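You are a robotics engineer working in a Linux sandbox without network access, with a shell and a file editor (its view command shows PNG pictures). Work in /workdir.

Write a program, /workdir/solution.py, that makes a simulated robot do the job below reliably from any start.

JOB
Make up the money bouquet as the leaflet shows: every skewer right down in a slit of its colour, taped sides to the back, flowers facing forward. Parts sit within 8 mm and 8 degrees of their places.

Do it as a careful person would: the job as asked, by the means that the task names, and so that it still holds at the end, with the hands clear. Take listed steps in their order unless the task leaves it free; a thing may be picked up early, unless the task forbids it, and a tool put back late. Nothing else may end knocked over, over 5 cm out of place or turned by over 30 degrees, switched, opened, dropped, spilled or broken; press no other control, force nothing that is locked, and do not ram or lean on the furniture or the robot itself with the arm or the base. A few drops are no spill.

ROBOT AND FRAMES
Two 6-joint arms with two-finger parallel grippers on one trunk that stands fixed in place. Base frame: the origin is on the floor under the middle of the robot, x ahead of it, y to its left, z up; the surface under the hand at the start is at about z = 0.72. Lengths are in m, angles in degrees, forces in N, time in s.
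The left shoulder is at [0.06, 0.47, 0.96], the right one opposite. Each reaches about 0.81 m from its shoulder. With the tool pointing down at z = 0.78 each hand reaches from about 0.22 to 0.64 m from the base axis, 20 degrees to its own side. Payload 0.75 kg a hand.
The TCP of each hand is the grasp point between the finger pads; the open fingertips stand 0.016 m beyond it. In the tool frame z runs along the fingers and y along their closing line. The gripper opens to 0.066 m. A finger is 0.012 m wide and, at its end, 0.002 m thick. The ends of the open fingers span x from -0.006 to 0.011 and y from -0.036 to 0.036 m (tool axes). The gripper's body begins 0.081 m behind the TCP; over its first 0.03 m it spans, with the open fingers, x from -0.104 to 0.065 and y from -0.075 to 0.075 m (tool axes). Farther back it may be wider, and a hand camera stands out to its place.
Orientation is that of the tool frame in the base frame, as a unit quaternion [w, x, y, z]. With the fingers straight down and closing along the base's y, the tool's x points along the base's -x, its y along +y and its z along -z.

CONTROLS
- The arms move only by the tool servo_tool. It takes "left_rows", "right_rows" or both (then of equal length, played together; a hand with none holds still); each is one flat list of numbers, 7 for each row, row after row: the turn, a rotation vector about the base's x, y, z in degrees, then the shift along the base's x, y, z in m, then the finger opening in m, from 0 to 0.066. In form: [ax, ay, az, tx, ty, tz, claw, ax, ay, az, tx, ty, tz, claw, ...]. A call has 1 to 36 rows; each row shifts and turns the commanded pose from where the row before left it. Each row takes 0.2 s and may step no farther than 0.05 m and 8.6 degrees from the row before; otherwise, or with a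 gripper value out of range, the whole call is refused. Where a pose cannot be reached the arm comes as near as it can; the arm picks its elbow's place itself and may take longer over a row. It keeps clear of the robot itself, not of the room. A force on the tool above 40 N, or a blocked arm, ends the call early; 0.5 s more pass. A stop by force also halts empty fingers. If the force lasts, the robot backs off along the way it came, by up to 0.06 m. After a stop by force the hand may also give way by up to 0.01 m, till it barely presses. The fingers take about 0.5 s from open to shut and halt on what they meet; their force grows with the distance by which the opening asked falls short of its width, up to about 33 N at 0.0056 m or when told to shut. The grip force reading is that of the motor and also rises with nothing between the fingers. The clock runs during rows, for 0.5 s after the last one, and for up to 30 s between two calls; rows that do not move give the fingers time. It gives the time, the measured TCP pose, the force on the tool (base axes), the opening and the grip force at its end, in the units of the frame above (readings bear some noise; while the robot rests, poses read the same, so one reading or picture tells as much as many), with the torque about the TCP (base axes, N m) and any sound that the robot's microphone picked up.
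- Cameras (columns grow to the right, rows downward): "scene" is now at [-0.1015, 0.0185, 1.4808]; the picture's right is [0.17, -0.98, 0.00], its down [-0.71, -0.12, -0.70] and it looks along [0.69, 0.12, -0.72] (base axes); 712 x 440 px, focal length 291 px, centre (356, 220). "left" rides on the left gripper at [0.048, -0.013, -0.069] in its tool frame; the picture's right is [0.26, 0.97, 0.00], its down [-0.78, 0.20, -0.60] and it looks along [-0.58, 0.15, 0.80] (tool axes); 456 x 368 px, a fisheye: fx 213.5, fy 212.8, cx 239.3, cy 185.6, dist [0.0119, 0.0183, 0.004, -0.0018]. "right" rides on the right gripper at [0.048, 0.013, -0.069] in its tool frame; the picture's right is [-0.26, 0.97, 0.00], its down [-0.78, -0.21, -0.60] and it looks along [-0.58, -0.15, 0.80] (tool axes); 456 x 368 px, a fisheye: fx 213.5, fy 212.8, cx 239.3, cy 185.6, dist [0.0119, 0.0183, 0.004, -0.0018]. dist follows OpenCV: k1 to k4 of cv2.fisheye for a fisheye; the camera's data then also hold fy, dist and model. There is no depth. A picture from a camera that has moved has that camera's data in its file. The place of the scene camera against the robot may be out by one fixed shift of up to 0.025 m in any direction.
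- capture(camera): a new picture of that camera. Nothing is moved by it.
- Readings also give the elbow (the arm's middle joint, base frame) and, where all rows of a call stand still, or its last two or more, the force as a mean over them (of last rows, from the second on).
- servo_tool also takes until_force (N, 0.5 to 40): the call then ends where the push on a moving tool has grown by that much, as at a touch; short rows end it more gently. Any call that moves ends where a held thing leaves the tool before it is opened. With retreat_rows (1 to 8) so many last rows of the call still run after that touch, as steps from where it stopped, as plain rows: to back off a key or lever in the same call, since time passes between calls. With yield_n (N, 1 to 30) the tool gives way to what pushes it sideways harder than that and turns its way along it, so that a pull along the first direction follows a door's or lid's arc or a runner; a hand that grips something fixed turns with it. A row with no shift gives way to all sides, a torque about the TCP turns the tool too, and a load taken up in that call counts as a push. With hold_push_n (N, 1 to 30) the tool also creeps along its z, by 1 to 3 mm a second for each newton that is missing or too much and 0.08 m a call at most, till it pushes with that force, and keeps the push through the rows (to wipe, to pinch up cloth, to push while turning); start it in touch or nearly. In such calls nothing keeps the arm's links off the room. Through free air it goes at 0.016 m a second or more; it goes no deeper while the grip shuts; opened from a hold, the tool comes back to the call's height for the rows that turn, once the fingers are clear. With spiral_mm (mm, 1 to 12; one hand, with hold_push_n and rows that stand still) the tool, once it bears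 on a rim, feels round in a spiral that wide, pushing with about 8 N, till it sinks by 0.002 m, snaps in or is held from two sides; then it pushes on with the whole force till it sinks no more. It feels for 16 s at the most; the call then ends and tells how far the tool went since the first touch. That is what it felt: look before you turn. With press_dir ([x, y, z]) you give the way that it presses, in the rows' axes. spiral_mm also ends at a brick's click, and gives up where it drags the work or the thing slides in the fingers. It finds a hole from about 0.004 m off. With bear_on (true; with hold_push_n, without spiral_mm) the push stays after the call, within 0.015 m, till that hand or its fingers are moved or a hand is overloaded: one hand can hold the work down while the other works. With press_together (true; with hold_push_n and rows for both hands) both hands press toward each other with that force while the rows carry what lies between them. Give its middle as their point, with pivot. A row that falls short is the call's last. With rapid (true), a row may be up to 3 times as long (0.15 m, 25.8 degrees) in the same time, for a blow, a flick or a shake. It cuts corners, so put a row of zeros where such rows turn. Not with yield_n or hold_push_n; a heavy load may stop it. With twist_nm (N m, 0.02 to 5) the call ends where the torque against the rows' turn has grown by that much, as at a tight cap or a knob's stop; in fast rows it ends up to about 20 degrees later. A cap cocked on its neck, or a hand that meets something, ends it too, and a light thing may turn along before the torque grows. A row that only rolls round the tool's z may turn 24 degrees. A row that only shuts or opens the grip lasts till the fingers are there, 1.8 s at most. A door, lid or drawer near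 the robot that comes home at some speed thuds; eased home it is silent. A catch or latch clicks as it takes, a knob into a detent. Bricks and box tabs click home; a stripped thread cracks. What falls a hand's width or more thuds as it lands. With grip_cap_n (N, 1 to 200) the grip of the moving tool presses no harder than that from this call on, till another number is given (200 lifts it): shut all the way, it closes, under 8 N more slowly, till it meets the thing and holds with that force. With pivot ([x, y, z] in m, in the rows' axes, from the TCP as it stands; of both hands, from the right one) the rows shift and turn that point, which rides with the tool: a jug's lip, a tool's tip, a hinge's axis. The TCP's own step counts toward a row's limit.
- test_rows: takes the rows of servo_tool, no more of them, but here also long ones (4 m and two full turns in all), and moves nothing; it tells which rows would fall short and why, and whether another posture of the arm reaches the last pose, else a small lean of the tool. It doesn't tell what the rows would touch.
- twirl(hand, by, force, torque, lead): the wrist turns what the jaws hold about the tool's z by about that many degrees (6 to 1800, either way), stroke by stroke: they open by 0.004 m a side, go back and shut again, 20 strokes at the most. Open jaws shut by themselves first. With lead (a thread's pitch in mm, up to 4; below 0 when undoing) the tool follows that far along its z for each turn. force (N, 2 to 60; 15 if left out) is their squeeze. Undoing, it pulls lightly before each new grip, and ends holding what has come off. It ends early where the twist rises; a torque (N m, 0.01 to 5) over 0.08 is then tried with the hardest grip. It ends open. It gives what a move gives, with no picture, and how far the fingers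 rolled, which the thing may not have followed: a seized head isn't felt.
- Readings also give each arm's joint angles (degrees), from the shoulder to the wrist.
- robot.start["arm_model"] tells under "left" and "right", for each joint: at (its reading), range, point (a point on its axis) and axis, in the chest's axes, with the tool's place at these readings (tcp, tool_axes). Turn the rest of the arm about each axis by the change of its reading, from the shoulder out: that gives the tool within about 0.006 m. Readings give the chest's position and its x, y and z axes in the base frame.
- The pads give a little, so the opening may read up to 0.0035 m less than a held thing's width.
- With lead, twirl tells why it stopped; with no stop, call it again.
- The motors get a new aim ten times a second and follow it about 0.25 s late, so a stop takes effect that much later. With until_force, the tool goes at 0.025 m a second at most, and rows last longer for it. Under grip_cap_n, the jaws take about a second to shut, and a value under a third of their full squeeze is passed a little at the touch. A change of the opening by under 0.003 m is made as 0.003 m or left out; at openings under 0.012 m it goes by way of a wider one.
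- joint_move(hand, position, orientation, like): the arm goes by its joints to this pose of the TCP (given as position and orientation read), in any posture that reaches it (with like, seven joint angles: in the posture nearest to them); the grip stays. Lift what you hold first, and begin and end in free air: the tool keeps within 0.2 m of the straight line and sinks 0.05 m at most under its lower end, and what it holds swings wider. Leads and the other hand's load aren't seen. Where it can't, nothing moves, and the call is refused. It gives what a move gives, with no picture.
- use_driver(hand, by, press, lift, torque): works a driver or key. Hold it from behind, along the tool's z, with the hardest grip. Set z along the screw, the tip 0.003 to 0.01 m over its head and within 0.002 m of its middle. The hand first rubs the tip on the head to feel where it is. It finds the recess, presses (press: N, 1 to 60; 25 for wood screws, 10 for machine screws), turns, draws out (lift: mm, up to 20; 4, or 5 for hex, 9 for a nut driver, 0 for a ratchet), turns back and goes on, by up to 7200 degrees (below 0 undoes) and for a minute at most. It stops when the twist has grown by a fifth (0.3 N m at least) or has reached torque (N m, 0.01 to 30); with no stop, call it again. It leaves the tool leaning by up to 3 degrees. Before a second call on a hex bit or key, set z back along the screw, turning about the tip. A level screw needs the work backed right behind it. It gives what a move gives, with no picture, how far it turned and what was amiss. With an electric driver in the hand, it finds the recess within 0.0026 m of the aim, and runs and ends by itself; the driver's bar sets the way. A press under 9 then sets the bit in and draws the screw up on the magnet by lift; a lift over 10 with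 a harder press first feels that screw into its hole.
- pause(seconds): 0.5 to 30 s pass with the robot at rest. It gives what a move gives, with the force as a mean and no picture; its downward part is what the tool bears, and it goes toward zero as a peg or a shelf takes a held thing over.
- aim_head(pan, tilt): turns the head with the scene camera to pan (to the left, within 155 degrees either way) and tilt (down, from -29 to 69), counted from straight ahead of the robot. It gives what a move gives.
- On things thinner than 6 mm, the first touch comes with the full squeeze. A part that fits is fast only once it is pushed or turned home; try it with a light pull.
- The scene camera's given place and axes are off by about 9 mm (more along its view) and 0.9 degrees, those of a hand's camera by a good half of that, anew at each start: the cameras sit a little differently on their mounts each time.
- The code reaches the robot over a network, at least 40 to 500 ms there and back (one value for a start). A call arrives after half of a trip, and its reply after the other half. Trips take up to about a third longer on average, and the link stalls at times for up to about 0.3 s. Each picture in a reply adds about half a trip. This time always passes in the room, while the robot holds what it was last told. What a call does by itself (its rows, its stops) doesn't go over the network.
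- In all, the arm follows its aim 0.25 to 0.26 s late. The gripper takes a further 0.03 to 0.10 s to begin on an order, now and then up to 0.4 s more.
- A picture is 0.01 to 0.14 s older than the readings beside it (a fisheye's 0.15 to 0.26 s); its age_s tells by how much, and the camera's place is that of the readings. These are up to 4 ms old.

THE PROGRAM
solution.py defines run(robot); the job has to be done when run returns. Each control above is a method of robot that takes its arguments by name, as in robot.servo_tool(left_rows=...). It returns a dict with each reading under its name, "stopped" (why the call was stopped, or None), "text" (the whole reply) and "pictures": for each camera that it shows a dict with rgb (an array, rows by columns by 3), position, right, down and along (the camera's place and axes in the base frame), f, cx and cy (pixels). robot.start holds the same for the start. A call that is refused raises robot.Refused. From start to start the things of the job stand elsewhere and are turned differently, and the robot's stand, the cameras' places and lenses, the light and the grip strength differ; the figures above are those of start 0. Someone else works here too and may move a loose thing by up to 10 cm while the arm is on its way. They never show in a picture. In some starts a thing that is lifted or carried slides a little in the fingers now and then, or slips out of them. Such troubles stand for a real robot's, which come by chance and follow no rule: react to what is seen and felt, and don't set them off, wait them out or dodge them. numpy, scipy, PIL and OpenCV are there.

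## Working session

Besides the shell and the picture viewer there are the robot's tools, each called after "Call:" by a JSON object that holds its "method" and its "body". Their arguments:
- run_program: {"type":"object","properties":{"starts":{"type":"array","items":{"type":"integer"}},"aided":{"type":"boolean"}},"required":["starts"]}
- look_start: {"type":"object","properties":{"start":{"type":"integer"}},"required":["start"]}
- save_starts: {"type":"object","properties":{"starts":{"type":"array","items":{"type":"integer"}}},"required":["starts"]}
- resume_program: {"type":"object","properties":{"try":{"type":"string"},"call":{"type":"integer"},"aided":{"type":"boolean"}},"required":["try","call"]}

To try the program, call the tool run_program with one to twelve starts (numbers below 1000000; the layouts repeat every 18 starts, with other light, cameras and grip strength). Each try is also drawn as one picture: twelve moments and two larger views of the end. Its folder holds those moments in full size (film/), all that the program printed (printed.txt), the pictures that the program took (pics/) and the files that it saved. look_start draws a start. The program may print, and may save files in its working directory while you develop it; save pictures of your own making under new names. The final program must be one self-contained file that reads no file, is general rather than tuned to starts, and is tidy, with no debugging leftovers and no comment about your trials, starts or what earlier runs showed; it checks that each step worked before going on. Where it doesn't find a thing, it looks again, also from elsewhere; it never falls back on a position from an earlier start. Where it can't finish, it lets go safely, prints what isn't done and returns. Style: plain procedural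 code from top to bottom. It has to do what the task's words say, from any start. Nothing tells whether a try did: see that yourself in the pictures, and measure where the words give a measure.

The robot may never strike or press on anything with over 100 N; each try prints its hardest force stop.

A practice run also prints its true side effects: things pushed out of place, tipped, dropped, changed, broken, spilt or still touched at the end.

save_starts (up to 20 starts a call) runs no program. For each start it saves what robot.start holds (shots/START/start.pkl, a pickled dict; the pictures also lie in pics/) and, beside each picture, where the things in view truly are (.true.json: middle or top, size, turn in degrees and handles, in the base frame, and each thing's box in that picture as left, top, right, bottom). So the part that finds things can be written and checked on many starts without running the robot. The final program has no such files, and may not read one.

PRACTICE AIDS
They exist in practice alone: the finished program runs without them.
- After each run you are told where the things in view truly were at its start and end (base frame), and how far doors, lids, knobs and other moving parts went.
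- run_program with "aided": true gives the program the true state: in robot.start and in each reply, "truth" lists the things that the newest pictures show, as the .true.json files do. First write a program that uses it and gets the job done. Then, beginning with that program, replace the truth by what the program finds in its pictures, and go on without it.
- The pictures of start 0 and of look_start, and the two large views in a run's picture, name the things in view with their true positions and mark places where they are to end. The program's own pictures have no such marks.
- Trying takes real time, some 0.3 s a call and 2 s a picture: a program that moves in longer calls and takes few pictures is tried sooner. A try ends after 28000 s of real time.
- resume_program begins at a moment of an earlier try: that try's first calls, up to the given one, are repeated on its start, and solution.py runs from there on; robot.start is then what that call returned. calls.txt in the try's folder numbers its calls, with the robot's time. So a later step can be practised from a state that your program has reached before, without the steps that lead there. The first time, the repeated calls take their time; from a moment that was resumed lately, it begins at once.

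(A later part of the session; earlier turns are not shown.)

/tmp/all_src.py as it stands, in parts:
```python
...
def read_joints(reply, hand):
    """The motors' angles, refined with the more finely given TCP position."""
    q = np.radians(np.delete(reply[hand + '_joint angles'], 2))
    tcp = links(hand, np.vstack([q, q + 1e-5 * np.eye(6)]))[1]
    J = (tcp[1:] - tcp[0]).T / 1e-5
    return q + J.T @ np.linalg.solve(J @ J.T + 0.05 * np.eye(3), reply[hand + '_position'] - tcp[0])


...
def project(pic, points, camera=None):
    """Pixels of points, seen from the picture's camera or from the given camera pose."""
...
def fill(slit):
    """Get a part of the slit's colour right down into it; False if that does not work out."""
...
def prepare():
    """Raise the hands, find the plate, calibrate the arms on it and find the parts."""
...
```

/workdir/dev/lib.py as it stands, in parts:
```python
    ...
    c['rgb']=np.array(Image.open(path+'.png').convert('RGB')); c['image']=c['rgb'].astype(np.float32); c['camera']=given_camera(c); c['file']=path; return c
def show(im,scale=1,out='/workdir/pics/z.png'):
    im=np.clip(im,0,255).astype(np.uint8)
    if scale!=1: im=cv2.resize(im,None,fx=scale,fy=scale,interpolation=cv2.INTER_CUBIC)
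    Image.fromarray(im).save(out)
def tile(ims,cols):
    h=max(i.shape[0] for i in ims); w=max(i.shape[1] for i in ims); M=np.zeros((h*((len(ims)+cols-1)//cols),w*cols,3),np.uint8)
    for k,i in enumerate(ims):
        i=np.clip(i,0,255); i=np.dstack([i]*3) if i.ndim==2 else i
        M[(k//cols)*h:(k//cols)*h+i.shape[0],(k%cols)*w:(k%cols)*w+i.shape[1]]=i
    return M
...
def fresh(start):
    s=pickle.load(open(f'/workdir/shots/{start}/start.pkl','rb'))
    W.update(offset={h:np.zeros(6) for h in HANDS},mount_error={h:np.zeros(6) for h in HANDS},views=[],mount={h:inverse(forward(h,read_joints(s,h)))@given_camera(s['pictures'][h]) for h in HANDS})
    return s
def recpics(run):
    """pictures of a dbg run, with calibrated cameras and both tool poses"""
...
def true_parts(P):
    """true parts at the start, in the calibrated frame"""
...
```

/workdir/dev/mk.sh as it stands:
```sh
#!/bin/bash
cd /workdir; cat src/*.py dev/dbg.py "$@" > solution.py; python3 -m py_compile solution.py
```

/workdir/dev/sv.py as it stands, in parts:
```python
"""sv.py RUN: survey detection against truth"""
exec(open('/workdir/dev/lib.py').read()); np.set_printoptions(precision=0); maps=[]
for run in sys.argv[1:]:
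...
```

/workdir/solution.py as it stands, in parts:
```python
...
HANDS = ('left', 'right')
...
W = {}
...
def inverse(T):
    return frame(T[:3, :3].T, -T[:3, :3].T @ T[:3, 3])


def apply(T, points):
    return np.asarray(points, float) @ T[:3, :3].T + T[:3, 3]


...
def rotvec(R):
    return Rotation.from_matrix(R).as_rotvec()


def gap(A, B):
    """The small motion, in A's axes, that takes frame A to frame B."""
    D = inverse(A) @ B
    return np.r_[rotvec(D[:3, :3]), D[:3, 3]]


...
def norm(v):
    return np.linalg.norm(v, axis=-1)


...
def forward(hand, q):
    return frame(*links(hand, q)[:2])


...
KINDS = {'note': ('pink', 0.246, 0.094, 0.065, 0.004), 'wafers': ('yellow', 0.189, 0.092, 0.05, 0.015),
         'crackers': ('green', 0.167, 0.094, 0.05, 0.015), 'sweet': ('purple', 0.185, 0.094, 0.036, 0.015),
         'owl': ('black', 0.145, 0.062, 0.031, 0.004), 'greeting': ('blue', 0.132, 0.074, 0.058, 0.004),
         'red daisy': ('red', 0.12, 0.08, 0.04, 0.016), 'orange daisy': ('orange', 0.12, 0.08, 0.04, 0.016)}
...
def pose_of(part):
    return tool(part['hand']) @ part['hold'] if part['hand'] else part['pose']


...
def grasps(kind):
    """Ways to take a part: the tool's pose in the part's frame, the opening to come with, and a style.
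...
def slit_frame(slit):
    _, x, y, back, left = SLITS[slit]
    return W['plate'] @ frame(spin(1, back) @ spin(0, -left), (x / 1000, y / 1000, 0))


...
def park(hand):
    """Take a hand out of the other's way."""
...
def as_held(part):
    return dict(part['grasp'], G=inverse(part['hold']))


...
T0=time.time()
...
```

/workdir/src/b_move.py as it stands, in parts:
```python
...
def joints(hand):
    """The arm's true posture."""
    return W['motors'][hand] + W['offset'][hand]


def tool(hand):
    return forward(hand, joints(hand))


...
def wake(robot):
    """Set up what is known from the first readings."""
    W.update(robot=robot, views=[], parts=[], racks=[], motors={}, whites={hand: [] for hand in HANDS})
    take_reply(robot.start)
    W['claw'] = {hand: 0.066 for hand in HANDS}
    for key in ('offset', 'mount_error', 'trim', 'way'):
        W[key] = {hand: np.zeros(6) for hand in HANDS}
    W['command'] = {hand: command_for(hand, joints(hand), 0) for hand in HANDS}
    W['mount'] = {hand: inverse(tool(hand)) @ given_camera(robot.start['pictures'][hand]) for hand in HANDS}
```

```bash
cd /workdir && cat > .gitignore <<'E'
runs/
shots/
pics/
start*/
__pycache__/
solution.py
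E
cat > dev/dbg.py <<'E'


# ---- development wrappers
import builtins, pickle, time, copy
np.set_printoptions(precision=1, suppress=True, linewidth=200)
LAST={}; T0=time.time(); LIMIT=1e9
LOGF=open('log.txt','w'); REC=[]
def log(*a): builtins.print(*a,file=LOGF,flush=True)
def print(*a): log('!!',*a,'t',W['reply']['time'],'pic',npic()-1,'call',LAST.get('calls'))
def npic(): return sum(r[0]=='pic' for r in REC)
class Enough(Exception): pass
_follow=follow
def follow(hand,path,step=0.03,**o):
    b=joints(hand); ok=_follow(hand,path,step,**o); r=W['reply']
    REC.append(('move',hand,b,path[-1],W['command'][hand],W['motors'][hand],W['way'][hand].copy(),W['offset'][hand].copy(),r[hand+'_force'],r[hand+'_torque'],ok))
    T=forward(hand,path[-1])
    if W.get('verbose',0) or not ok: log('  mv',hand[0],'t',r['time'],'to',T[:3,3]*1000,'err',(tool(hand)[:3,3]-T[:3,3])*1000,np.degrees(rotvec(tool(hand)[:3,:3]@T[:3,:3].T)),'F',r[hand+'_force'],'w',r[hand+'_opening'],'' if ok else 'STOP')
    return ok
_picture=picture
def picture(name):
    p=_picture(name); p['index']=npic()
    REC.append(('pic',name,p['camera'].copy(),{h:tool(h) for h in HANDS},dict(claws={h:W['reply'][h+'_opening'] for h in HANDS},motors={h:W['motors'][h].copy() for h in HANDS},truth=LAST.get('truth'),parts=copy.deepcopy(W.get('parts')),plate=W.get('plate'),time=W['reply']['time'],call=LAST['calls'])))
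    return p
def dump(): pickle.dump((REC,{k:v for k,v in W.items() if k not in('robot','reply','grasps')}),open('rec.pkl','wb'))
class Spy:
    def __init__(s,r): s.r=r; s.start=r.start; s.Refused=r.Refused
    def call(s,k,a):
        if time.time()-T0>LIMIT: raise Enough()
        try: return getattr(s.r,k)(**a)
        except s.Refused as e: log('REFUSED',k,str(e)[:300]); raise
    def __getattr__(s,k):
        def f(**a):
            r=s.call(k,a); LAST['calls']=LAST.get('calls',0)+1
            if k=='capture':
                LAST['truth']=r.get('truth')
                for t in LAST['truth'] or []:
                    if t['name'].startswith('wrapped'): LAST.setdefault('foot',t['centre'])
            if r.get('sound'): log('SOUND',r.get('time'),r['sound'],'call',LAST['calls'])
            if r.get('stopped') or any('out of reach' in x for x in r): log('STOPPED',r.get('time'),k,r.get('stopped'),[r[x] for x in r if 'out of reach' in x],'call',LAST['calls'])
            return r
        return f
real_run=run
def run(robot):
    try: experiment(Spy(robot))
    except Enough: log('time limit')
    except Exception:
        import traceback; log(traceback.format_exc())
    finally: checkpoint('end'); dump()
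NAMES={'banknote':'note','yellow w':'wafers','green cr':'crackers','purple sweet on':'sweet','black ow':'owl','blue gre':'greeting','red silk':'red daisy','orange s':'orange daisy'}
def kind_of(t): return next((v for k,v in NAMES.items() if t['name'].startswith(k) and 'carton' not in t['name']),None)
def frame_off():
    f=LAST.get('foot'); return W['plate'][:3,3]-(f[0]-0.049,f[1],0.797) if f is not None else np.zeros(3)
def middle(kind): _,L,b,w,th=KINDS[kind]; return np.array((0.0012-th/2,0,L/2))
def nearest_truth(part):
    tr=[t for t in (LAST.get('truth') or []) if kind_of(t)==part['kind']]; c=apply(pose_of(part),middle(part['kind']))
    return min(tr,key=lambda t:norm(t['centre']-c),default=None)
def vs_truth(part):
    t=nearest_truth(part); T=pose_of(part)
    if not t: return 'no truth'
    return 'true-est %s tilt %d/%.0f yaw %d'%((t['centre']+frame_off()-apply(T,middle(part['kind'])))*1000,t['tilt'],np.degrees(np.arccos(T[2,2])),t['yaw'])
def true_in_slit(part,slit):
    t=nearest_truth(part)
    return 'TRUE %s tilt %d/%.0f'%((apply(inverse(slit_frame(slit)),t['centre']+frame_off())-middle(part['kind']))*1000,t['tilt'],np.degrees(np.arccos(slit_frame(slit)[2,2]))) if t else ''
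def gname(g):
    G=g['G']; z=G[:3,2]
    return '%s(s%.0f,%s%.0f,%s)'%(g['style'],g['height']*1000,'p' if g['style']!='face' else 'a',np.degrees(np.arctan2(-z[2],z[0] if g['style']!='face' else z[1])),'u' if G[2,0]<0 else 'f')
def checkpoint(tag=''):
    n=LAST.get('calls',0); REC.append(('check',n,copy.deepcopy({k:v for k,v in W.items() if k not in('robot','reply','grasps')}),copy.deepcopy(LAST.get('foot')))); log('CHECK',n,tag,'t',W['reply']['time'],'real %.0f cpu %.0f'%(time.time()-T0,time.process_time()),'pic',npic())
def wrap(name,after=None,before=None):
    f=globals()[name]
    def g(*a,**k):
        if before: before(*a,**k)
        r=f(*a,**k)
        if after: after(r,*a,**k)
        return r
    globals()[name]=g
wrap('find_stick',lambda r,pic,T,kind,span,reach,swing: REC.append(('find',pic['index'],pic['camera'].copy(),T.copy(),kind,span,reach,swing,r)) or FITS.append('' if r else '%dx'%pic['index']))
FITS=[]
def after_fit(r,kind,T,s,*a):
    d=gap(T,r[0]); LAST['fit']='rot %s tip %s sd %.1f %.1f %s'%(np.degrees(d[:2]),d[3:]*1000,r[1]*1000,r[2]*1000,''.join(str(len(ways)) for _,ways in s))
wrap('fit_stick',after_fit)
def fresh_fit(*a,**k): FITS.clear(); LAST['fit']=''; LAST['p0']=npic()
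wrap('examine',lambda r,part,hand,*a,**k: log('  examine',hand[0],r,'pic %d-%d'%(LAST['p0'],npic()-1),*filter(None,FITS),LAST['fit'],vs_truth(part)),fresh_fit)
wrap('glance',lambda r,part,hand,*a,**k: log('  glance',hand[0],r,'pic',npic()-1,LAST['fit'],vs_truth(part)),fresh_fit)
wrap('seen_depth',lambda r,part,hand: log('  depth',hand[0],r and round(r*1000,1),'pic',npic()-1,LAST['fit'],true_in_slit(part,part['slit'])),fresh_fit)
wrap('grip',lambda r,hand,o,**k: o<0.001 and not k and log('  grip',hand[0],r,W['reply'][hand+'_gripper_force']))
TIPS=[]
wrap('tip_in',lambda r,slit,part: TIPS.append(r*1000))
wrap('enter',lambda r,part,slit,aside: log('  enter',r,*TIPS,'lag %.0f'%(part['lag']*1000),'call',LAST['calls']),lambda *a: TIPS.clear())
wrap('in_mouth',lambda r,part,slit: log('  in_mouth',r,true_in_slit(part,slit)))
wrap('push',lambda r,part,slit,depth,*a: log('  push to %.0f:'%(depth*1000),np.array([-t[2] for t in TIPS[1:-1]])),lambda *a: TIPS.clear())
wrap('home_in',lambda r,hand,*a,**k: norm(r)>0.002 and log('  home',hand[0],r*1000))
wrap('best_pick',lambda r,part,slit,ins: log(' PICK',part['kind'],r and (r[1],round(r[0],1),' > '.join(map(gname,r[2])))))
wrap('pass_on',None,lambda part,takes: log(' PASS',part['hand'][0],gname(as_held(part)),'>',gname(takes),'call',LAST['calls']))
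wrap('put_in',None,lambda part,slit: log(' PUT',part['hand'][0],gname(as_held(part)),'call',LAST['calls']))
wrap('take',None,lambda part,hand,grasp,lightly=False: lightly and log(' PRESS',hand[0],gname(grasp),'call',LAST['calls']))
wrap('find_in_hand',lambda r,part: log('  find_in_hand',r,vs_truth(part)))
wrap('loose_part',lambda r,pics,kind: log('  loose',kind,len(pics),'%.2f'%r[0],r[1] is not None and vs_truth(dict(kind=kind,hand=None,pose=r[1])),'pic',npic()-1))
wrap('add_part',lambda r,kind,T,sunk: log('  add',kind,(T[:3,3]-W['plate'][:3,3])*1000))
wrap('survey',lambda r,p: log('racks',*[np.r_[apply(inverse(W['plate']),T[:3,3])-h,apply(inverse(W['plate']),T[:3,3])+h][[0,1,3,4]]*1000 for T,h in W['racks'][:-1]]),lambda p: log('plate',W['plate'][:3,3]*1000,'off',frame_off()*1000,len(p),'offsets',*[np.degrees(W['offset'][h]) for h in HANDS]))
wrap('fill',lambda r,slit: log('SLIT',slit,'done' if r else 'FAILED'),lambda slit: checkpoint('slit %d'%slit))
_by=by_joints
def by_joints(hand,q):
    b=joints(hand); t=W['reply']['time']; ok=_by(hand,q)
    if not ok or abs(joints(hand)-q).max()>0.04: log('  jm',hand[0],ok,'%.1fs'%(W['reply']['time']-t),np.degrees(q-b),'err',np.degrees(joints(hand)-q),W['reply']['stopped'])
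    return ok
E
cat > dev/y1.py <<'E'
LIMIT=1100
def experiment(robot):
    wake(robot); W['grasps']={kind:grasps(kind) for kind in KINDS}; prepare()
    for slit in range(12):
        if not fill(slit) and any(map(held,HANDS)): return
    for hand in HANDS: park(hand)
    picture('scene')
E
sed -i 's/W.update(robot=robot, views=\[\]/W.update(robot=robot, views=[]/' src/b_move.py; dev/mk.sh dev/y1.py; python3 -m pyflakes solution.py 2>&1 | head; git add -A >/dev/null; git -c user.name=a -c user.email=a@b commit -qm "state machine"
```

```text
python3.13: No module named pyflakes
bash: git: command not found
bash: git: command not found
```

Call:
{"method": "run_program", "body": {"starts": [1,2,6,7], "aided": true}}

```text
start 1: the program ran to its end; ended at 1 s after 1 calls; force stops 0; side effects: none; picture: runs/025_start1/film.png
truly, at the start (base frame, m): banknote on a skewer middle [0.392, 0.155, 0.849], turned -90.0 degrees; banknote on a skewer middle [0.452, 0.2, 0.849], turned -90.0 degrees; banknote on a skewer middle [0.512, 0.155, 0.849], turned -90.0 degrees; banknote on a skewer middle [0.572, 0.2, 0.849], turned -90.0 degrees; banknote on a skewer middle [0.632, 0.155, 0.849], turned -90.0 degrees; yellow wafers on a skewer middle [0.627, -0.305, 0.82], turned -90.0 degrees; green crackers on a skewer middle [0.588, -0.38, 0.809], turned -90.0 degrees; purple sweet on a skewer middle [0.547, -0.305, 0.818], turned -90.0 degrees; blue greeting on a skewer middle [0.514, -0.38, 0.792], turned -90.0 degrees; black owl on a skewer middle [0.474, -0.305, 0.798], turned -90.0 degrees; red silk daisy middle [0.425, -0.176, 0.728], turned -11.0 degrees; orange silk daisy middle [0.353, -0.079, 0.728], turned -118.0 degrees; purple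 sweet carton middle [0.37, 0.36, 0.755], turned -90.0 degrees; pink thank-you topper middle [0.476, 0.356, 0.78], turned -90.0 degrees; wrapped foot with marked slits middle [0.585, -0.08, 0.868], turned -90.0 degrees
truly, at the end (base frame, m): banknote on a skewer middle [0.392, 0.155, 0.849], turned -90.0 degrees; banknote on a skewer middle [0.452, 0.2, 0.849], turned -90.0 degrees; banknote on a skewer middle [0.512, 0.155, 0.849], turned -90.0 degrees; banknote on a skewer middle [0.572, 0.2, 0.849], turned -90.0 degrees; banknote on a skewer middle [0.632, 0.155, 0.849], turned -90.0 degrees; yellow wafers on a skewer middle [0.627, -0.305, 0.82], turned -90.0 degrees; green crackers on a skewer middle [0.588, -0.38, 0.809], turned -90.0 degrees; purple sweet on a skewer middle [0.547, -0.305, 0.818], turned -90.0 degrees; blue greeting on a skewer middle [0.514, -0.38, 0.792], turned -90.0 degrees; black owl on a skewer middle [0.474, -0.305, 0.798], turned -90.0 degrees; red silk daisy middle [0.425, -0.176, 0.728], turned -11.0 degrees; orange silk daisy middle [0.353, -0.079, 0.728], turned -118.0 degrees; purple sweet carton middle [0.37, 0.36, 0.755], turned -90.0 degrees; pink thank-you topper middle [0.476, 0.356, 0.78], turned -90.0 degrees; wrapped foot with marked slits middle [0.585, -0.08, 0.868], turned -90.0 degrees

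start 2: the program ran to its end; ended at 578 s after 203 calls; force stops 0; side effects: none; picture: runs/025_start2/film.png
truly, at the start (base frame, m): banknote on a skewer middle [0.292, 0.255, 0.849], turned -90.0 degrees; banknote on a skewer middle [0.352, 0.3, 0.849], turned -90.0 degrees; banknote on a skewer middle [0.412, 0.255, 0.849], turned -90.0 degrees; banknote on a skewer middle [0.472, 0.3, 0.849], turned -90.0 degrees; banknote on a skewer middle [0.532, 0.255, 0.849], turned -90.0 degrees; yellow wafers on a skewer middle [0.527, -0.205, 0.82], turned -90.0 degrees; green crackers on a skewer middle [0.488, -0.28, 0.809], turned -90.0 degrees; purple sweet on a skewer middle [0.447, -0.205, 0.818], turned -90.0 degrees; blue greeting on a skewer middle [0.414, -0.28, 0.792], turned -90.0 degrees; black owl on a skewer middle [0.374, -0.205, 0.798], turned -90.0 degrees; red silk daisy middle [0.256, -0.14, 0.728], turned 117.0 degrees; orange silk daisy middle [0.306, 0.007, 0.728], turned -112.0 degrees; wrapped foot with marked slits middle [0.485, 0.02, 0.868], turned -90.0 degrees; pink thank-you topper middle [0.376, 0.456, 0.78], turned -90.0 degrees; purple sweet carton middle [0.27, 0.46, 0.755], turned -90.0 degrees; bouquet leaflet middle [0.736, 0.02, 1.069], turned -90.0 degrees
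truly, at the end (base frame, m): banknote on a skewer middle [0.292, 0.255, 0.849], turned -90.0 degrees; banknote on a skewer middle [0.352, 0.3, 0.849], turned -90.0 degrees; banknote on a skewer middle [0.412, 0.255, 0.849], turned -90.0 degrees; banknote on a skewer middle [0.472, 0.3, 0.849], turned -90.0 degrees; banknote on a skewer middle [0.532, 0.255, 0.849], turned -90.0 degrees; yellow wafers on a skewer middle [0.527, -0.205, 0.82], turned -90.0 degrees; green crackers on a skewer middle [0.488, -0.28, 0.809], turned -90.0 degrees; purple sweet on a skewer middle [0.447, -0.205, 0.818], turned -90.0 degrees; blue greeting on a skewer middle [0.414, -0.28, 0.792], turned -90.0 degrees; black owl on a skewer middle [0.374, -0.205, 0.798], turned -90.0 degrees; red silk daisy middle [0.256, -0.14, 0.728], turned 117.0 degrees; orange silk daisy middle [0.306, 0.007, 0.728], turned -112.0 degrees; small round tier middle [0.52, 0.485, 0.762], turned -90.0 degrees; pink thank-you topper middle [0.376, 0.456, 0.78], turned -90.0 degrees; snack tower leaflet middle [0.734, 0.65, 0.853], turned -90.0 degrees; bouquet leaflet middle [0.736, 0.02, 1.069], turned -90.0 degrees

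start 6: the program ran to its end; ended at 470 s after 179 calls; force stops 0; side effects: none; picture: runs/025_start6/film.png
truly, at the start (base frame, m): banknote on a skewer middle [0.342, 0.155, 0.849], turned -90.0 degrees; banknote on a skewer middle [0.402, 0.2, 0.849], turned -90.0 degrees; banknote on a skewer middle [0.462, 0.155, 0.849], turned -90.0 degrees; banknote on a skewer middle [0.522, 0.2, 0.849], turned -90.0 degrees; banknote on a skewer middle [0.582, 0.155, 0.849], turned -90.0 degrees; yellow wafers on a skewer middle [0.577, -0.305, 0.82], turned -90.0 degrees; green crackers on a skewer middle [0.538, -0.38, 0.809], turned -90.0 degrees; purple sweet on a skewer middle [0.497, -0.305, 0.818], turned -90.0 degrees; blue greeting on a skewer middle [0.464, -0.38, 0.792], turned -90.0 degrees; black owl on a skewer middle [0.424, -0.305, 0.798], turned -90.0 degrees; orange silk daisy middle [0.336, -0.019, 0.728], turned 38.0 degrees; yellow wafer carton middle [0.33, 0.725, 0.764], turned -90.0 degrees; green cracker carton middle [0.41, 0.725, 0.764], turned -90.0 degrees; purple sweet carton middle [0.32, 0.57, 0.755], turned -90.0 degrees; green cracker carton middle [0.41, 0.808, 0.764], turned -90.0 degrees; purple sweet carton middle [0.32, 0.5, 0.755], turned -90.0 degrees
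truly, at the end (base frame, m): banknote on a skewer middle [0.342, 0.155, 0.849], turned -90.0 degrees; banknote on a skewer middle [0.402, 0.2, 0.849], turned -90.0 degrees; banknote on a skewer middle [0.462, 0.155, 0.849], turned -90.0 degrees; banknote on a skewer middle [0.522, 0.2, 0.849], turned -90.0 degrees; banknote on a skewer middle [0.582, 0.155, 0.849], turned -90.0 degrees; yellow wafers on a skewer middle [0.577, -0.305, 0.82], turned -90.0 degrees; green crackers on a skewer middle [0.538, -0.38, 0.809], turned -90.0 degrees; purple sweet on a skewer middle [0.497, -0.305, 0.818], turned -90.0 degrees; blue greeting on a skewer middle [0.464, -0.38, 0.792], turned -90.0 degrees; black owl on a skewer middle [0.424, -0.305, 0.798], turned -90.0 degrees; red silk daisy middle [0.628, -0.363, 0.728], turned 1.0 degrees; orange silk daisy middle [0.336, -0.019, 0.728], turned 38.0 degrees; small round tier middle [0.57, 0.385, 0.762], turned -90.0 degrees; pink thank-you topper middle [0.426, 0.356, 0.78], turned -90.0 degrees; snack tower leaflet middle [0.784, 0.55, 0.853], turned -90.0 degrees; bouquet leaflet middle [0.787, -0.088, 1.069], turned -91.0 degrees

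start 7: the program ran to its end; ended at 532 s after 204 calls; force stops 0; side effects: none; picture: runs/025_start7/film.png
truly, at the start (base frame, m): banknote on a skewer middle [0.392, 0.205, 0.849], turned -90.0 degrees; banknote on a skewer middle [0.452, 0.25, 0.849], turned -90.0 degrees; banknote on a skewer middle [0.512, 0.205, 0.849], turned -90.0 degrees; banknote on a skewer middle [0.572, 0.25, 0.849], turned -90.0 degrees; banknote on a skewer middle [0.632, 0.205, 0.849], turned -90.0 degrees; yellow wafers on a skewer middle [0.627, -0.255, 0.82], turned -90.0 degrees; green crackers on a skewer middle [0.588, -0.33, 0.809], turned -90.0 degrees; purple sweet on a skewer middle [0.547, -0.255, 0.818], turned -90.0 degrees; blue greeting on a skewer middle [0.514, -0.33, 0.792], turned -90.0 degrees; black owl on a skewer middle [0.474, -0.255, 0.798], turned -90.0 degrees; red silk daisy middle [0.443, 0.011, 0.728], turned -178.0 degrees; orange silk daisy middle [0.695, -0.213, 0.728], turned -29.0 degrees; yellow wafer carton middle [0.38, 0.775, 0.764], turned -90.0 degrees; green cracker carton middle [0.46, 0.775, 0.764], turned -90.0 degrees; green cracker carton middle [0.46, 0.858, 0.764], turned -90.0 degrees; purple sweet carton middle [0.37, 0.62, 0.755], turned -90.0 degrees
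truly, at the end (base frame, m): banknote on a skewer middle [0.392, 0.205, 0.849], turned -90.0 degrees; banknote on a skewer middle [0.452, 0.25, 0.849], turned -90.0 degrees; banknote on a skewer middle [0.512, 0.205, 0.849], turned -90.0 degrees; banknote on a skewer middle [0.572, 0.25, 0.849], turned -90.0 degrees; banknote on a skewer middle [0.632, 0.205, 0.849], turned -90.0 degrees; yellow wafers on a skewer middle [0.627, -0.255, 0.82], turned -90.0 degrees; green crackers on a skewer middle [0.588, -0.331, 0.809], turned -90.0 degrees; purple sweet on a skewer middle [0.547, -0.255, 0.818], turned -90.0 degrees; blue greeting on a skewer middle [0.514, -0.33, 0.792], turned -90.0 degrees; black owl on a skewer middle [0.474, -0.255, 0.798], turned -90.0 degrees; red silk daisy middle [0.443, 0.011, 0.728], turned -178.0 degrees; orange silk daisy middle [0.695, -0.213, 0.728], turned -29.0 degrees; wrapped foot with marked slits middle [0.585, -0.03, 0.868], turned -90.0 degrees; purple sweet carton middle [0.37, 0.41, 0.755], turned -90.0 degrees; small round tier middle [0.62, 0.435, 0.762], turned -90.0 degrees; purple sweet carton middle [0.37, 0.48, 0.755], turned -90.0 degrees
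```

```bash
cd /workdir; for s in 1 2 6 7; do echo == $s; cut -c1-260 runs/025_start$s/log.txt; done
```

```text
== 1
Traceback (most recent call last):
  File "solution.py", line 1954, in run
    try: experiment(Spy(robot))
         ~~~~~~~~~~^^^^^^^^^^^^
  File "solution.py", line 2019, in experiment
    wake(robot); W['grasps']={kind:grasps(kind) for kind in KINDS}; prepare()
                                                                    ~~~~~~~^^
  File "solution.py", line 1895, in prepare
    glide(hand, shifted(tool(hand), UP * 0.08), 0.025)
    ~~~~~^^^^^^^^^^^^^^^^^^^^^^^^^^^^^^^^^^^^^^^^^^^^^
  File "solution.py", line 327, in glide
    raise Trouble('out of reach')
<run_path>.Trouble: out of reach

CHECK 1 end t 1.0 real 1 cpu 1 pic 0
== 2
  jm l True 1.4s [  0.8   1.8   1.8  18.  -12.4 -24.9] err [-0.2 -0.9 -0.4 -7.3  0.2  7.2] None
  jm l True 1.5s [ -0.1  -4.3   6.  -29.3  12.1  12. ] err [  0.2   1.   -0.5  10.6  -0.2 -10.5] None
  jm r True 1.5s [  2.6   3.9  -6.9  27.2 -24.2  43.4] err [-0.  -0.7  0.3  2.   0.6 -2.5] None
  jm r True 1.6s [ -0.2  -0.4  -0.2  31.8 -12.   -1. ] err [ 0.   0.3  0.2 -4.3  0.8  4.3] None
plate [434.7  18.8 796.7] off [-1.3 -1.2 -0.3] 18 offsets [ 1.1  0.4 -0.2 -3.2  0.2  2.1] [-1.3  0.2 -0.4  2.1  2.6  0.6]
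  add note [-144.4  233.   -74. ]
  add note [-18.4 240.1 -74. ]
  add note [-80.1 280.6 -74. ]
  add note [ 97.6 235.3 -74. ]
  add note [ 39.9 279.7 -74. ]
  add greeting [ -22.1 -301.9  -74. ]
  add sweet [  16.4 -228.1  -74. ]
  add owl [ -67.5 -221.5  -74. ]
  add wafers [  98.5 -226.7  -74. ]
  add crackers [  58.  -300.4  -74. ]
  loose red daisy 28 0.18 true-est [-4.3  1.4  4.8] tilt 90/90 yaw 117 pic 28
  loose red daisy 3 0.09 true-est [ 1.8  3.  -1.7] tilt 90/82 yaw 117 pic 31
  loose red daisy 30 0.20 true-est [-4.3  1.4  4.8] tilt 90/90 yaw 117 pic 33
  loose red daisy 32 0.20 true-est [-4.3  1.4  4.8] tilt 90/90 yaw 117 pic 35
  loose red daisy 34 0.20 true-est [-4.3  1.4  4.8] tilt 90/90 yaw 117 pic 37
  loose red daisy 36 0.20 true-est [-4.3  1.4  4.8] tilt 90/90 yaw 117 pic 39
  loose red daisy 36 0.20 true-est [-4.3  1.4  4.8] tilt 90/90 yaw 117 pic 39
  loose red daisy 36 0.20 true-est [-4.3  1.4  4.8] tilt 90/90 yaw 117 pic 39
  loose red daisy 38 0.20 true-est [-4.3  1.4  4.8] tilt 90/90 yaw 117 pic 41
  loose red daisy 40 0.20 true-est [-4.3  1.4  4.8] tilt 90/90 yaw 117 pic 43
  loose red daisy 42 0.21 true-est [-4.3  1.4  4.8] tilt 90/90 yaw 117 pic 45
  loose red daisy 44 0.21 true-est [-4.3  1.4  4.8] tilt 90/90 yaw 117 pic 47
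  loose red daisy 44 0.21 true-est [-4.3  1.4  4.8] tilt 90/90 yaw 117 pic 47
  loose red daisy 44 0.21 true-est [-4.3  1.4  4.8] tilt 90/90 yaw 117 pic 47
Traceback (most recent call last):
  File "solution.py", line 1954, in run
    try: experiment(Spy(robot))
         ~~~~~~~~~~^^^^^^^^^^^^
  File "solution.py", line 2019, in experiment
    wake(robot); W['grasps']={kind:grasps(kind) for kind in KINDS}; prepare()
                                                                    ~~~~~~~^^
  File "solution.py", line 1898, in prepare
    survey(learn_the_arms())
    ~~~~~~^^^^^^^^^^^^^^^^^^
  File "solution.py", line 1983, in g
    r=f(*a,**k)
  File "solution.py", line 1578, in survey
    search(kind, pictures)
    ~~~~~~^^^^^^^^^^^^^^^^
  File "solution.py", line 1567, in search
    raise Trouble('the %s is nowhere to be seen' % kind)
<run_path>.Trouble: the red daisy is nowhere to be seen

CHECK 203 end t 577.2 real 368 cpu 45 pic 48
== 6
  jm l True 1.2s [  1.3  -1.2   0.3  18.8 -12.8 -26. ] err [ -0.1   1.1  -0.7 -11.6   0.4  11.5] None
  jm r True 1.3s [  0.2  -1.7   2.4 -21.3   8.1  29.6] err [-0.2  0.8 -0.2  6.7 -0.2 -6.2] None
plate [497.8 -77.8 803.7] off [11.8  2.2  6.7] 16 offsets [ 0.2  0.5 -1.5 -4.2  1.4 -1. ] [-0.2 -0.9  0.2  0.8 -2.6  0.5]
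  jm r True 1.4s [-13.   -0.3  -2.2 -16.1  24.1  -6.8] err [ 0.   0.6  0.4  2.6  0.  -2.6] None
  add note [-25.2 241.9 -74. ]
  add note [-85.4 281.6 -74. ]
  add note [-147.2  233.2  -74. ]
  add sweet [  17.2 -223.9  -74. ]
  add greeting [ -22.5 -296.1  -74. ]
  add note [ 96.8 236.5 -74. ]
  add note [ 32.5 294.2 -74. ]
  add owl [ -66.8 -226.3  -74. ]
  add wafers [  97.1 -221.5  -74. ]
  add crackers [  59.5 -297.7  -74. ]
  loose red daisy 26 0.00 False pic 27
  loose red daisy 28 0.00 False pic 29
  loose red daisy 30 0.02 true-est [6.1 4.8 4.8] tilt 90/90 yaw 1 pic 31
  loose red daisy 32 0.02 true-est [6.1 4.8 4.8] tilt 90/90 yaw 1 pic 33
  loose red daisy 34 0.06 true-est [6.1 4.8 4.8] tilt 90/90 yaw 1 pic 35
  loose red daisy 34 0.06 true-est [6.1 4.8 4.8] tilt 90/90 yaw 1 pic 35
  loose red daisy 34 0.06 true-est [6.1 4.8 4.8] tilt 90/90 yaw 1 pic 35
  loose red daisy 36 0.06 true-est [6.1 4.8 4.8] tilt 90/90 yaw 1 pic 37
  loose red daisy 38 0.06 true-est [6.1 4.8 4.8] tilt 90/90 yaw 1 pic 39
  loose red daisy 40 0.05 true-est [6.1 4.8 4.8] tilt 90/90 yaw 1 pic 41
  loose red daisy 42 0.05 true-est [6.1 4.8 4.8] tilt 90/90 yaw 1 pic 43
  loose red daisy 42 0.05 true-est [6.1 4.8 4.8] tilt 90/90 yaw 1 pic 43
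  loose red daisy 42 0.05 true-est [6.1 4.8 4.8] tilt 90/90 yaw 1 pic 43
Traceback (most recent call last):
  File "solution.py", line 1954, in run
    try: experiment(Spy(robot))
         ~~~~~~~~~~^^^^^^^^^^^^
  File "solution.py", line 2019, in experiment
    wake(robot); W['grasps']={kind:grasps(kind) for kind in KINDS}; prepare()
                                                                    ~~~~~~~^^
  File "solution.py", line 1898, in prepare
    survey(learn_the_arms())
    ~~~~~~^^^^^^^^^^^^^^^^^^
  File "solution.py", line 1983, in g
    r=f(*a,**k)
  File "solution.py", line 1578, in survey
    search(kind, pictures)
    ~~~~~~^^^^^^^^^^^^^^^^
  File "solution.py", line 1567, in search
    raise Trouble('the %s is nowhere to be seen' % kind)
<run_path>.Trouble: the red daisy is nowhere to be seen

CHECK 179 end t 469.3 real 301 cpu 35 pic 44
== 7
  jm l True 1.2s [  0.5   0.4   1.   17.4 -12.3 -27.9] err [ -0.3  -0.1  -0.6 -11.5   0.5  11.7] None
  jm r True 1.4s [ -5.1  -1.2  -5.2 -22.5  24.3   9. ] err [-0.   0.9  0.6  3.4 -0.4 -3. ] None
plate [542.6 -32.9 802.4] off [ 6.6 -2.9  5.4] 17 offsets [ 1.2  0.8 -1.9 -3.7  0.2 -1.7] [-0.1 -0.3 -0.3 -1.7  0.3 -6.2]
  add note [-18.2 240.1 -74. ]
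  add note [101.7 235.3 -74. ]
  add note [ 42.1 283.7 -74. ]
  add sweet [  16.3 -230.1  -74. ]
  add note [-81.9 280.6 -74. ]
  add greeting [ -22.2 -301.8  -74. ]
  add owl [ -63.7 -227.5  -74. ]
  add wafers [ 100.3 -226.7  -74. ]
  add note [111.4 459.2 -74. ]
  add crackers [-140.2  237.   -74. ]
  loose red daisy 27 0.18 true-est [6.2 0.  4.8] tilt 90/90 yaw -178 pic 27
  loose red daisy 3 0.13 true-est [ 8.1 -1.2  4.8] tilt 90/90 yaw -178 pic 30
  add red daisy [-85.5 -15.8 -67. ]
  loose orange daisy 27 0.03 true-est [  74.9   46.2 -108.1] tilt 90/114 yaw -29 pic 30
  loose orange daisy 29 0.03 true-est [  74.9   46.2 -108.1] tilt 90/114 yaw -29 pic 32
  loose orange daisy 31 0.03 true-est [  78.1   37.7 -108.1] tilt 90/114 yaw -29 pic 34
  loose orange daisy 33 0.05 true-est [  77.4   35.8 -108.1] tilt 90/114 yaw -29 pic 36
  loose orange daisy 35 0.04 true-est [  77.4   35.8 -108.1] tilt 90/114 yaw -29 pic 38
  loose orange daisy 35 0.04 true-est [  77.4   35.8 -108.1] tilt 90/114 yaw -29 pic 38
  loose orange daisy 35 0.04 true-est [  77.4   35.8 -108.1] tilt 90/114 yaw -29 pic 38
  loose orange daisy 37 0.04 true-est [  77.4   35.8 -108.1] tilt 90/114 yaw -29 pic 40
  loose orange daisy 38 0.04 true-est [  77.4   35.8 -108.1] tilt 90/114 yaw -29 pic 41
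  loose orange daisy 40 0.04 true-est [  77.4   35.8 -108.1] tilt 90/114 yaw -29 pic 43
  loose orange daisy 42 0.04 true-est [  77.4   35.8 -108.1] tilt 90/114 yaw -29 pic 45
  loose orange daisy 42 0.04 true-est [  77.4   35.8 -108.1] tilt 90/114 yaw -29 pic 45
  loose orange daisy 42 0.04 true-est [  77.4   35.8 -108.1] tilt 90/114 yaw -29 pic 45
Traceback (most recent call last):
  File "solution.py", line 1954, in run
    try: experiment(Spy(robot))
         ~~~~~~~~~~^^^^^^^^^^^^
  File "solution.py", line 2019, in experiment
    wake(robot); W['grasps']={kind:grasps(kind) for kind in KINDS}; prepare()
                                                                    ~~~~~~~^^
  File "solution.py", line 1898, in prepare
    survey(learn_the_arms())
    ~~~~~~^^^^^^^^^^^^^^^^^^
  File "solution.py", line 1983, in g
    r=f(*a,**k)
  File "solution.py", line 1578, in survey
    search(kind, pictures)
    ~~~~~~^^^^^^^^^^^^^^^^
  File "solution.py", line 1567, in search
    raise Trouble('the %s is nowhere to be seen' % kind)
<run_path>.Trouble: the orange daisy is nowhere to be seen

CHECK 204 end t 532.0 real 336 cpu 36 pic 46
```

```bash
cd /workdir && export OPENBLAS_NUM_THREADS=1 && cat > dev/dv.py <<'E'
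"""dv.py RUN kind half i j..: crops round the true place of a part"""
exec(open('/workdir/dev/lib.py').read())
P=recpics(sys.argv[1]); kind=sys.argv[2]; half=int(sys.argv[3]); tp=[q for q in true_parts(P) if q['kind'].startswith(kind)][0]; ims=[]; sc=240/(2*half)
for i in map(int,sys.argv[4:]):
    p=P[i]; c=project(p,apply(tp['pose'],(0,0,0.07))).round().astype(int); c=np.clip(c,0,(455,367))
    im=np.pad(p['rgb'],((half,)*2,(half,)*2,(0,0)))[c[1]:c[1]+2*half,c[0]:c[0]+2*half]; im=cv2.resize(im,None,fx=sc,fy=sc,interpolation=cv2.INTER_CUBIC)
    im=np.ascontiguousarray((255*(im/255)**0.75).astype(np.uint8))
    cv2.putText(im,'%d %s'%(i,np.round((p['camera'][:3,3]-tp['pose'][:3,3])*1000).astype(int)),(3,16),0,0.5,(255,255,0)); ims.append(im)
show(tile(ims,min(len(ims),6)),out=os.environ.get('OUT','/workdir/pics/z.png'))
E
sed -i '1s/.*/import sys,glob,json,pickle,time,os/' dev/lib.py
OUT=pics/m0.png python3 dev/dv.py 025_start2 red 70 29 30 31 32 33 20; OUT=pics/m1.png python3 dev/dv.py 025_start6 red 60 30 31 34 35 21 22;  OUT=pics/m2.png python3 dev/dv.py 025_start7 orange 60 33 34 35 36 21 22
python3 -c "
from PIL import Image; import numpy as np
Image.fromarray(np.vstack([np.array(Image.open('pics/m%d.png'%i)) for i in range(3)])).save('pics/z.png')"
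python3 - <<'E'
exec(open('/workdir/dev/lib.py').read())
np.set_printoptions(precision=0)
for s in range(18):
    st=fresh(s); print(s,*[(np.array(st[h+'_position'])*1000,np.degrees(read_joints(st,h))) for h in HANDS])
E
```

```text
0 (array([ 368.,  197., 1037.]), array([41., 11., 80.,  0., 90., 41.])) (array([ 332., -120., 1039.]), array([52., 17., 71., -0., 93., 52.]))
1 (array([ 274.,   93., 1076.]), array([ 60.,  16.,  66.,   0., 100.,  60.])) (array([ 284., -757., 1052.]), array([-52.,   2.,  89.,   0.,  90., -52.]))
2 (array([ 320.,  149., 1015.]), array([51., 11., 84.,  0., 86., 51.])) (array([ 335., -110., 1048.]), array([53., 20., 65., -0., 96., 52.]))
3 (array([ 351.,   24., 1013.]), array([ 57.,  42.,  35.,   0., 104.,  56.])) (array([ 335., -249., 1044.]), array([39., -1., 94., -0., 88., 39.]))
4 (array([ 337.,  102., 1014.]), array([53., 21., 70.,  0., 90., 53.])) (array([ 313., -164., 1052.]), array([50.,  8., 82., -0., 91., 50.]))
5 (array([ 266.,  113., 1067.]), array([60., 11., 74.,  0., 95., 60.])) (array([ 337., -104., 1038.]), array([53., 21., 66.,  0., 95., 53.]))
6 (array([ 366.,  668., 1068.]), array([-33.,   2.,  86.,  -0.,  93., -33.])) (array([ 294., -195., 1105.]), array([ 50.,   2.,  80.,   0., 100.,  49.]))
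7 (array([ 418.,  765., 1007.]), array([-39.,  22.,  70.,  -0.,  89., -39.])) (array([ 313., -163., 1083.]), array([50.,  8., 75., -0., 98., 50.]))
8 (array([ 290.,  203., 1104.]), array([49., -0., 82., -0., 99., 49.])) (array([ 285.,  -43., 1076.]), array([ 62.,  29.,  45.,   0., 107.,  62.]))
9 (array([ 312.,  166., 1084.]), array([50.,  8., 75.,  0., 98., 50.])) (array([ 282.,  -60., 1072.]), array([ 62.,  24.,  55.,   0., 103.,  61.]))
10 (array([ 348.,   56., 1013.]), array([55., 32., 52., -0., 97., 55.])) (array([ 341., -242., 1091.]), array([39.,  1., 83.,  0., 97., 39.]))
11 (array([ 361.,  672., 1028.]), array([-34.,   2.,  94.,  -0.,  86., -34.])) (array([ 365., -200., 1014.]), array([41., 10., 86.,  0., 85., 41.]))
12 (array([ 362.,  208., 1014.]), array([41.,  9., 87., -0., 85., 41.])) (array([ 374., -184., 1014.]), array([42., 14., 81.,  0., 86., 42.]))
13 (array([ 307.,  176., 1117.]), array([ 50.,   7.,  71.,  -0., 104.,  50.])) (array([ 278.,  -76., 1085.]), array([ 61.,  20.,  57.,   0., 103.,  61.]))
14 (array([ 350.,   30., 1012.]), array([ 57.,  40.,  39.,   0., 102.,  56.])) (array([ 334., -341., 1137.]), array([ 25.,  -9.,  85.,   0., 105.,  25.]))
15 (array([ 346.,   61., 1037.]), array([ 55.,  32.,  48.,   0., 101.,  55.])) (array([ 406., -233., 1015.]), array([34., 13., 82.,  0., 86., 34.]))
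16 (array([ 267.,  112., 1081.]), array([60., 12., 71., -0., 98., 60.])) (array([ 335., -707., 1051.]), array([-41.,   2.,  89.,   0.,  90., -41.]))
17 (array([ 283.,   55., 1047.]), array([62., 24., 59.,  0., 98., 61.])) (array([ 325., -313., 1126.]), array([ 31.,  -8.,  86.,  -0., 102.,  31.]))
```

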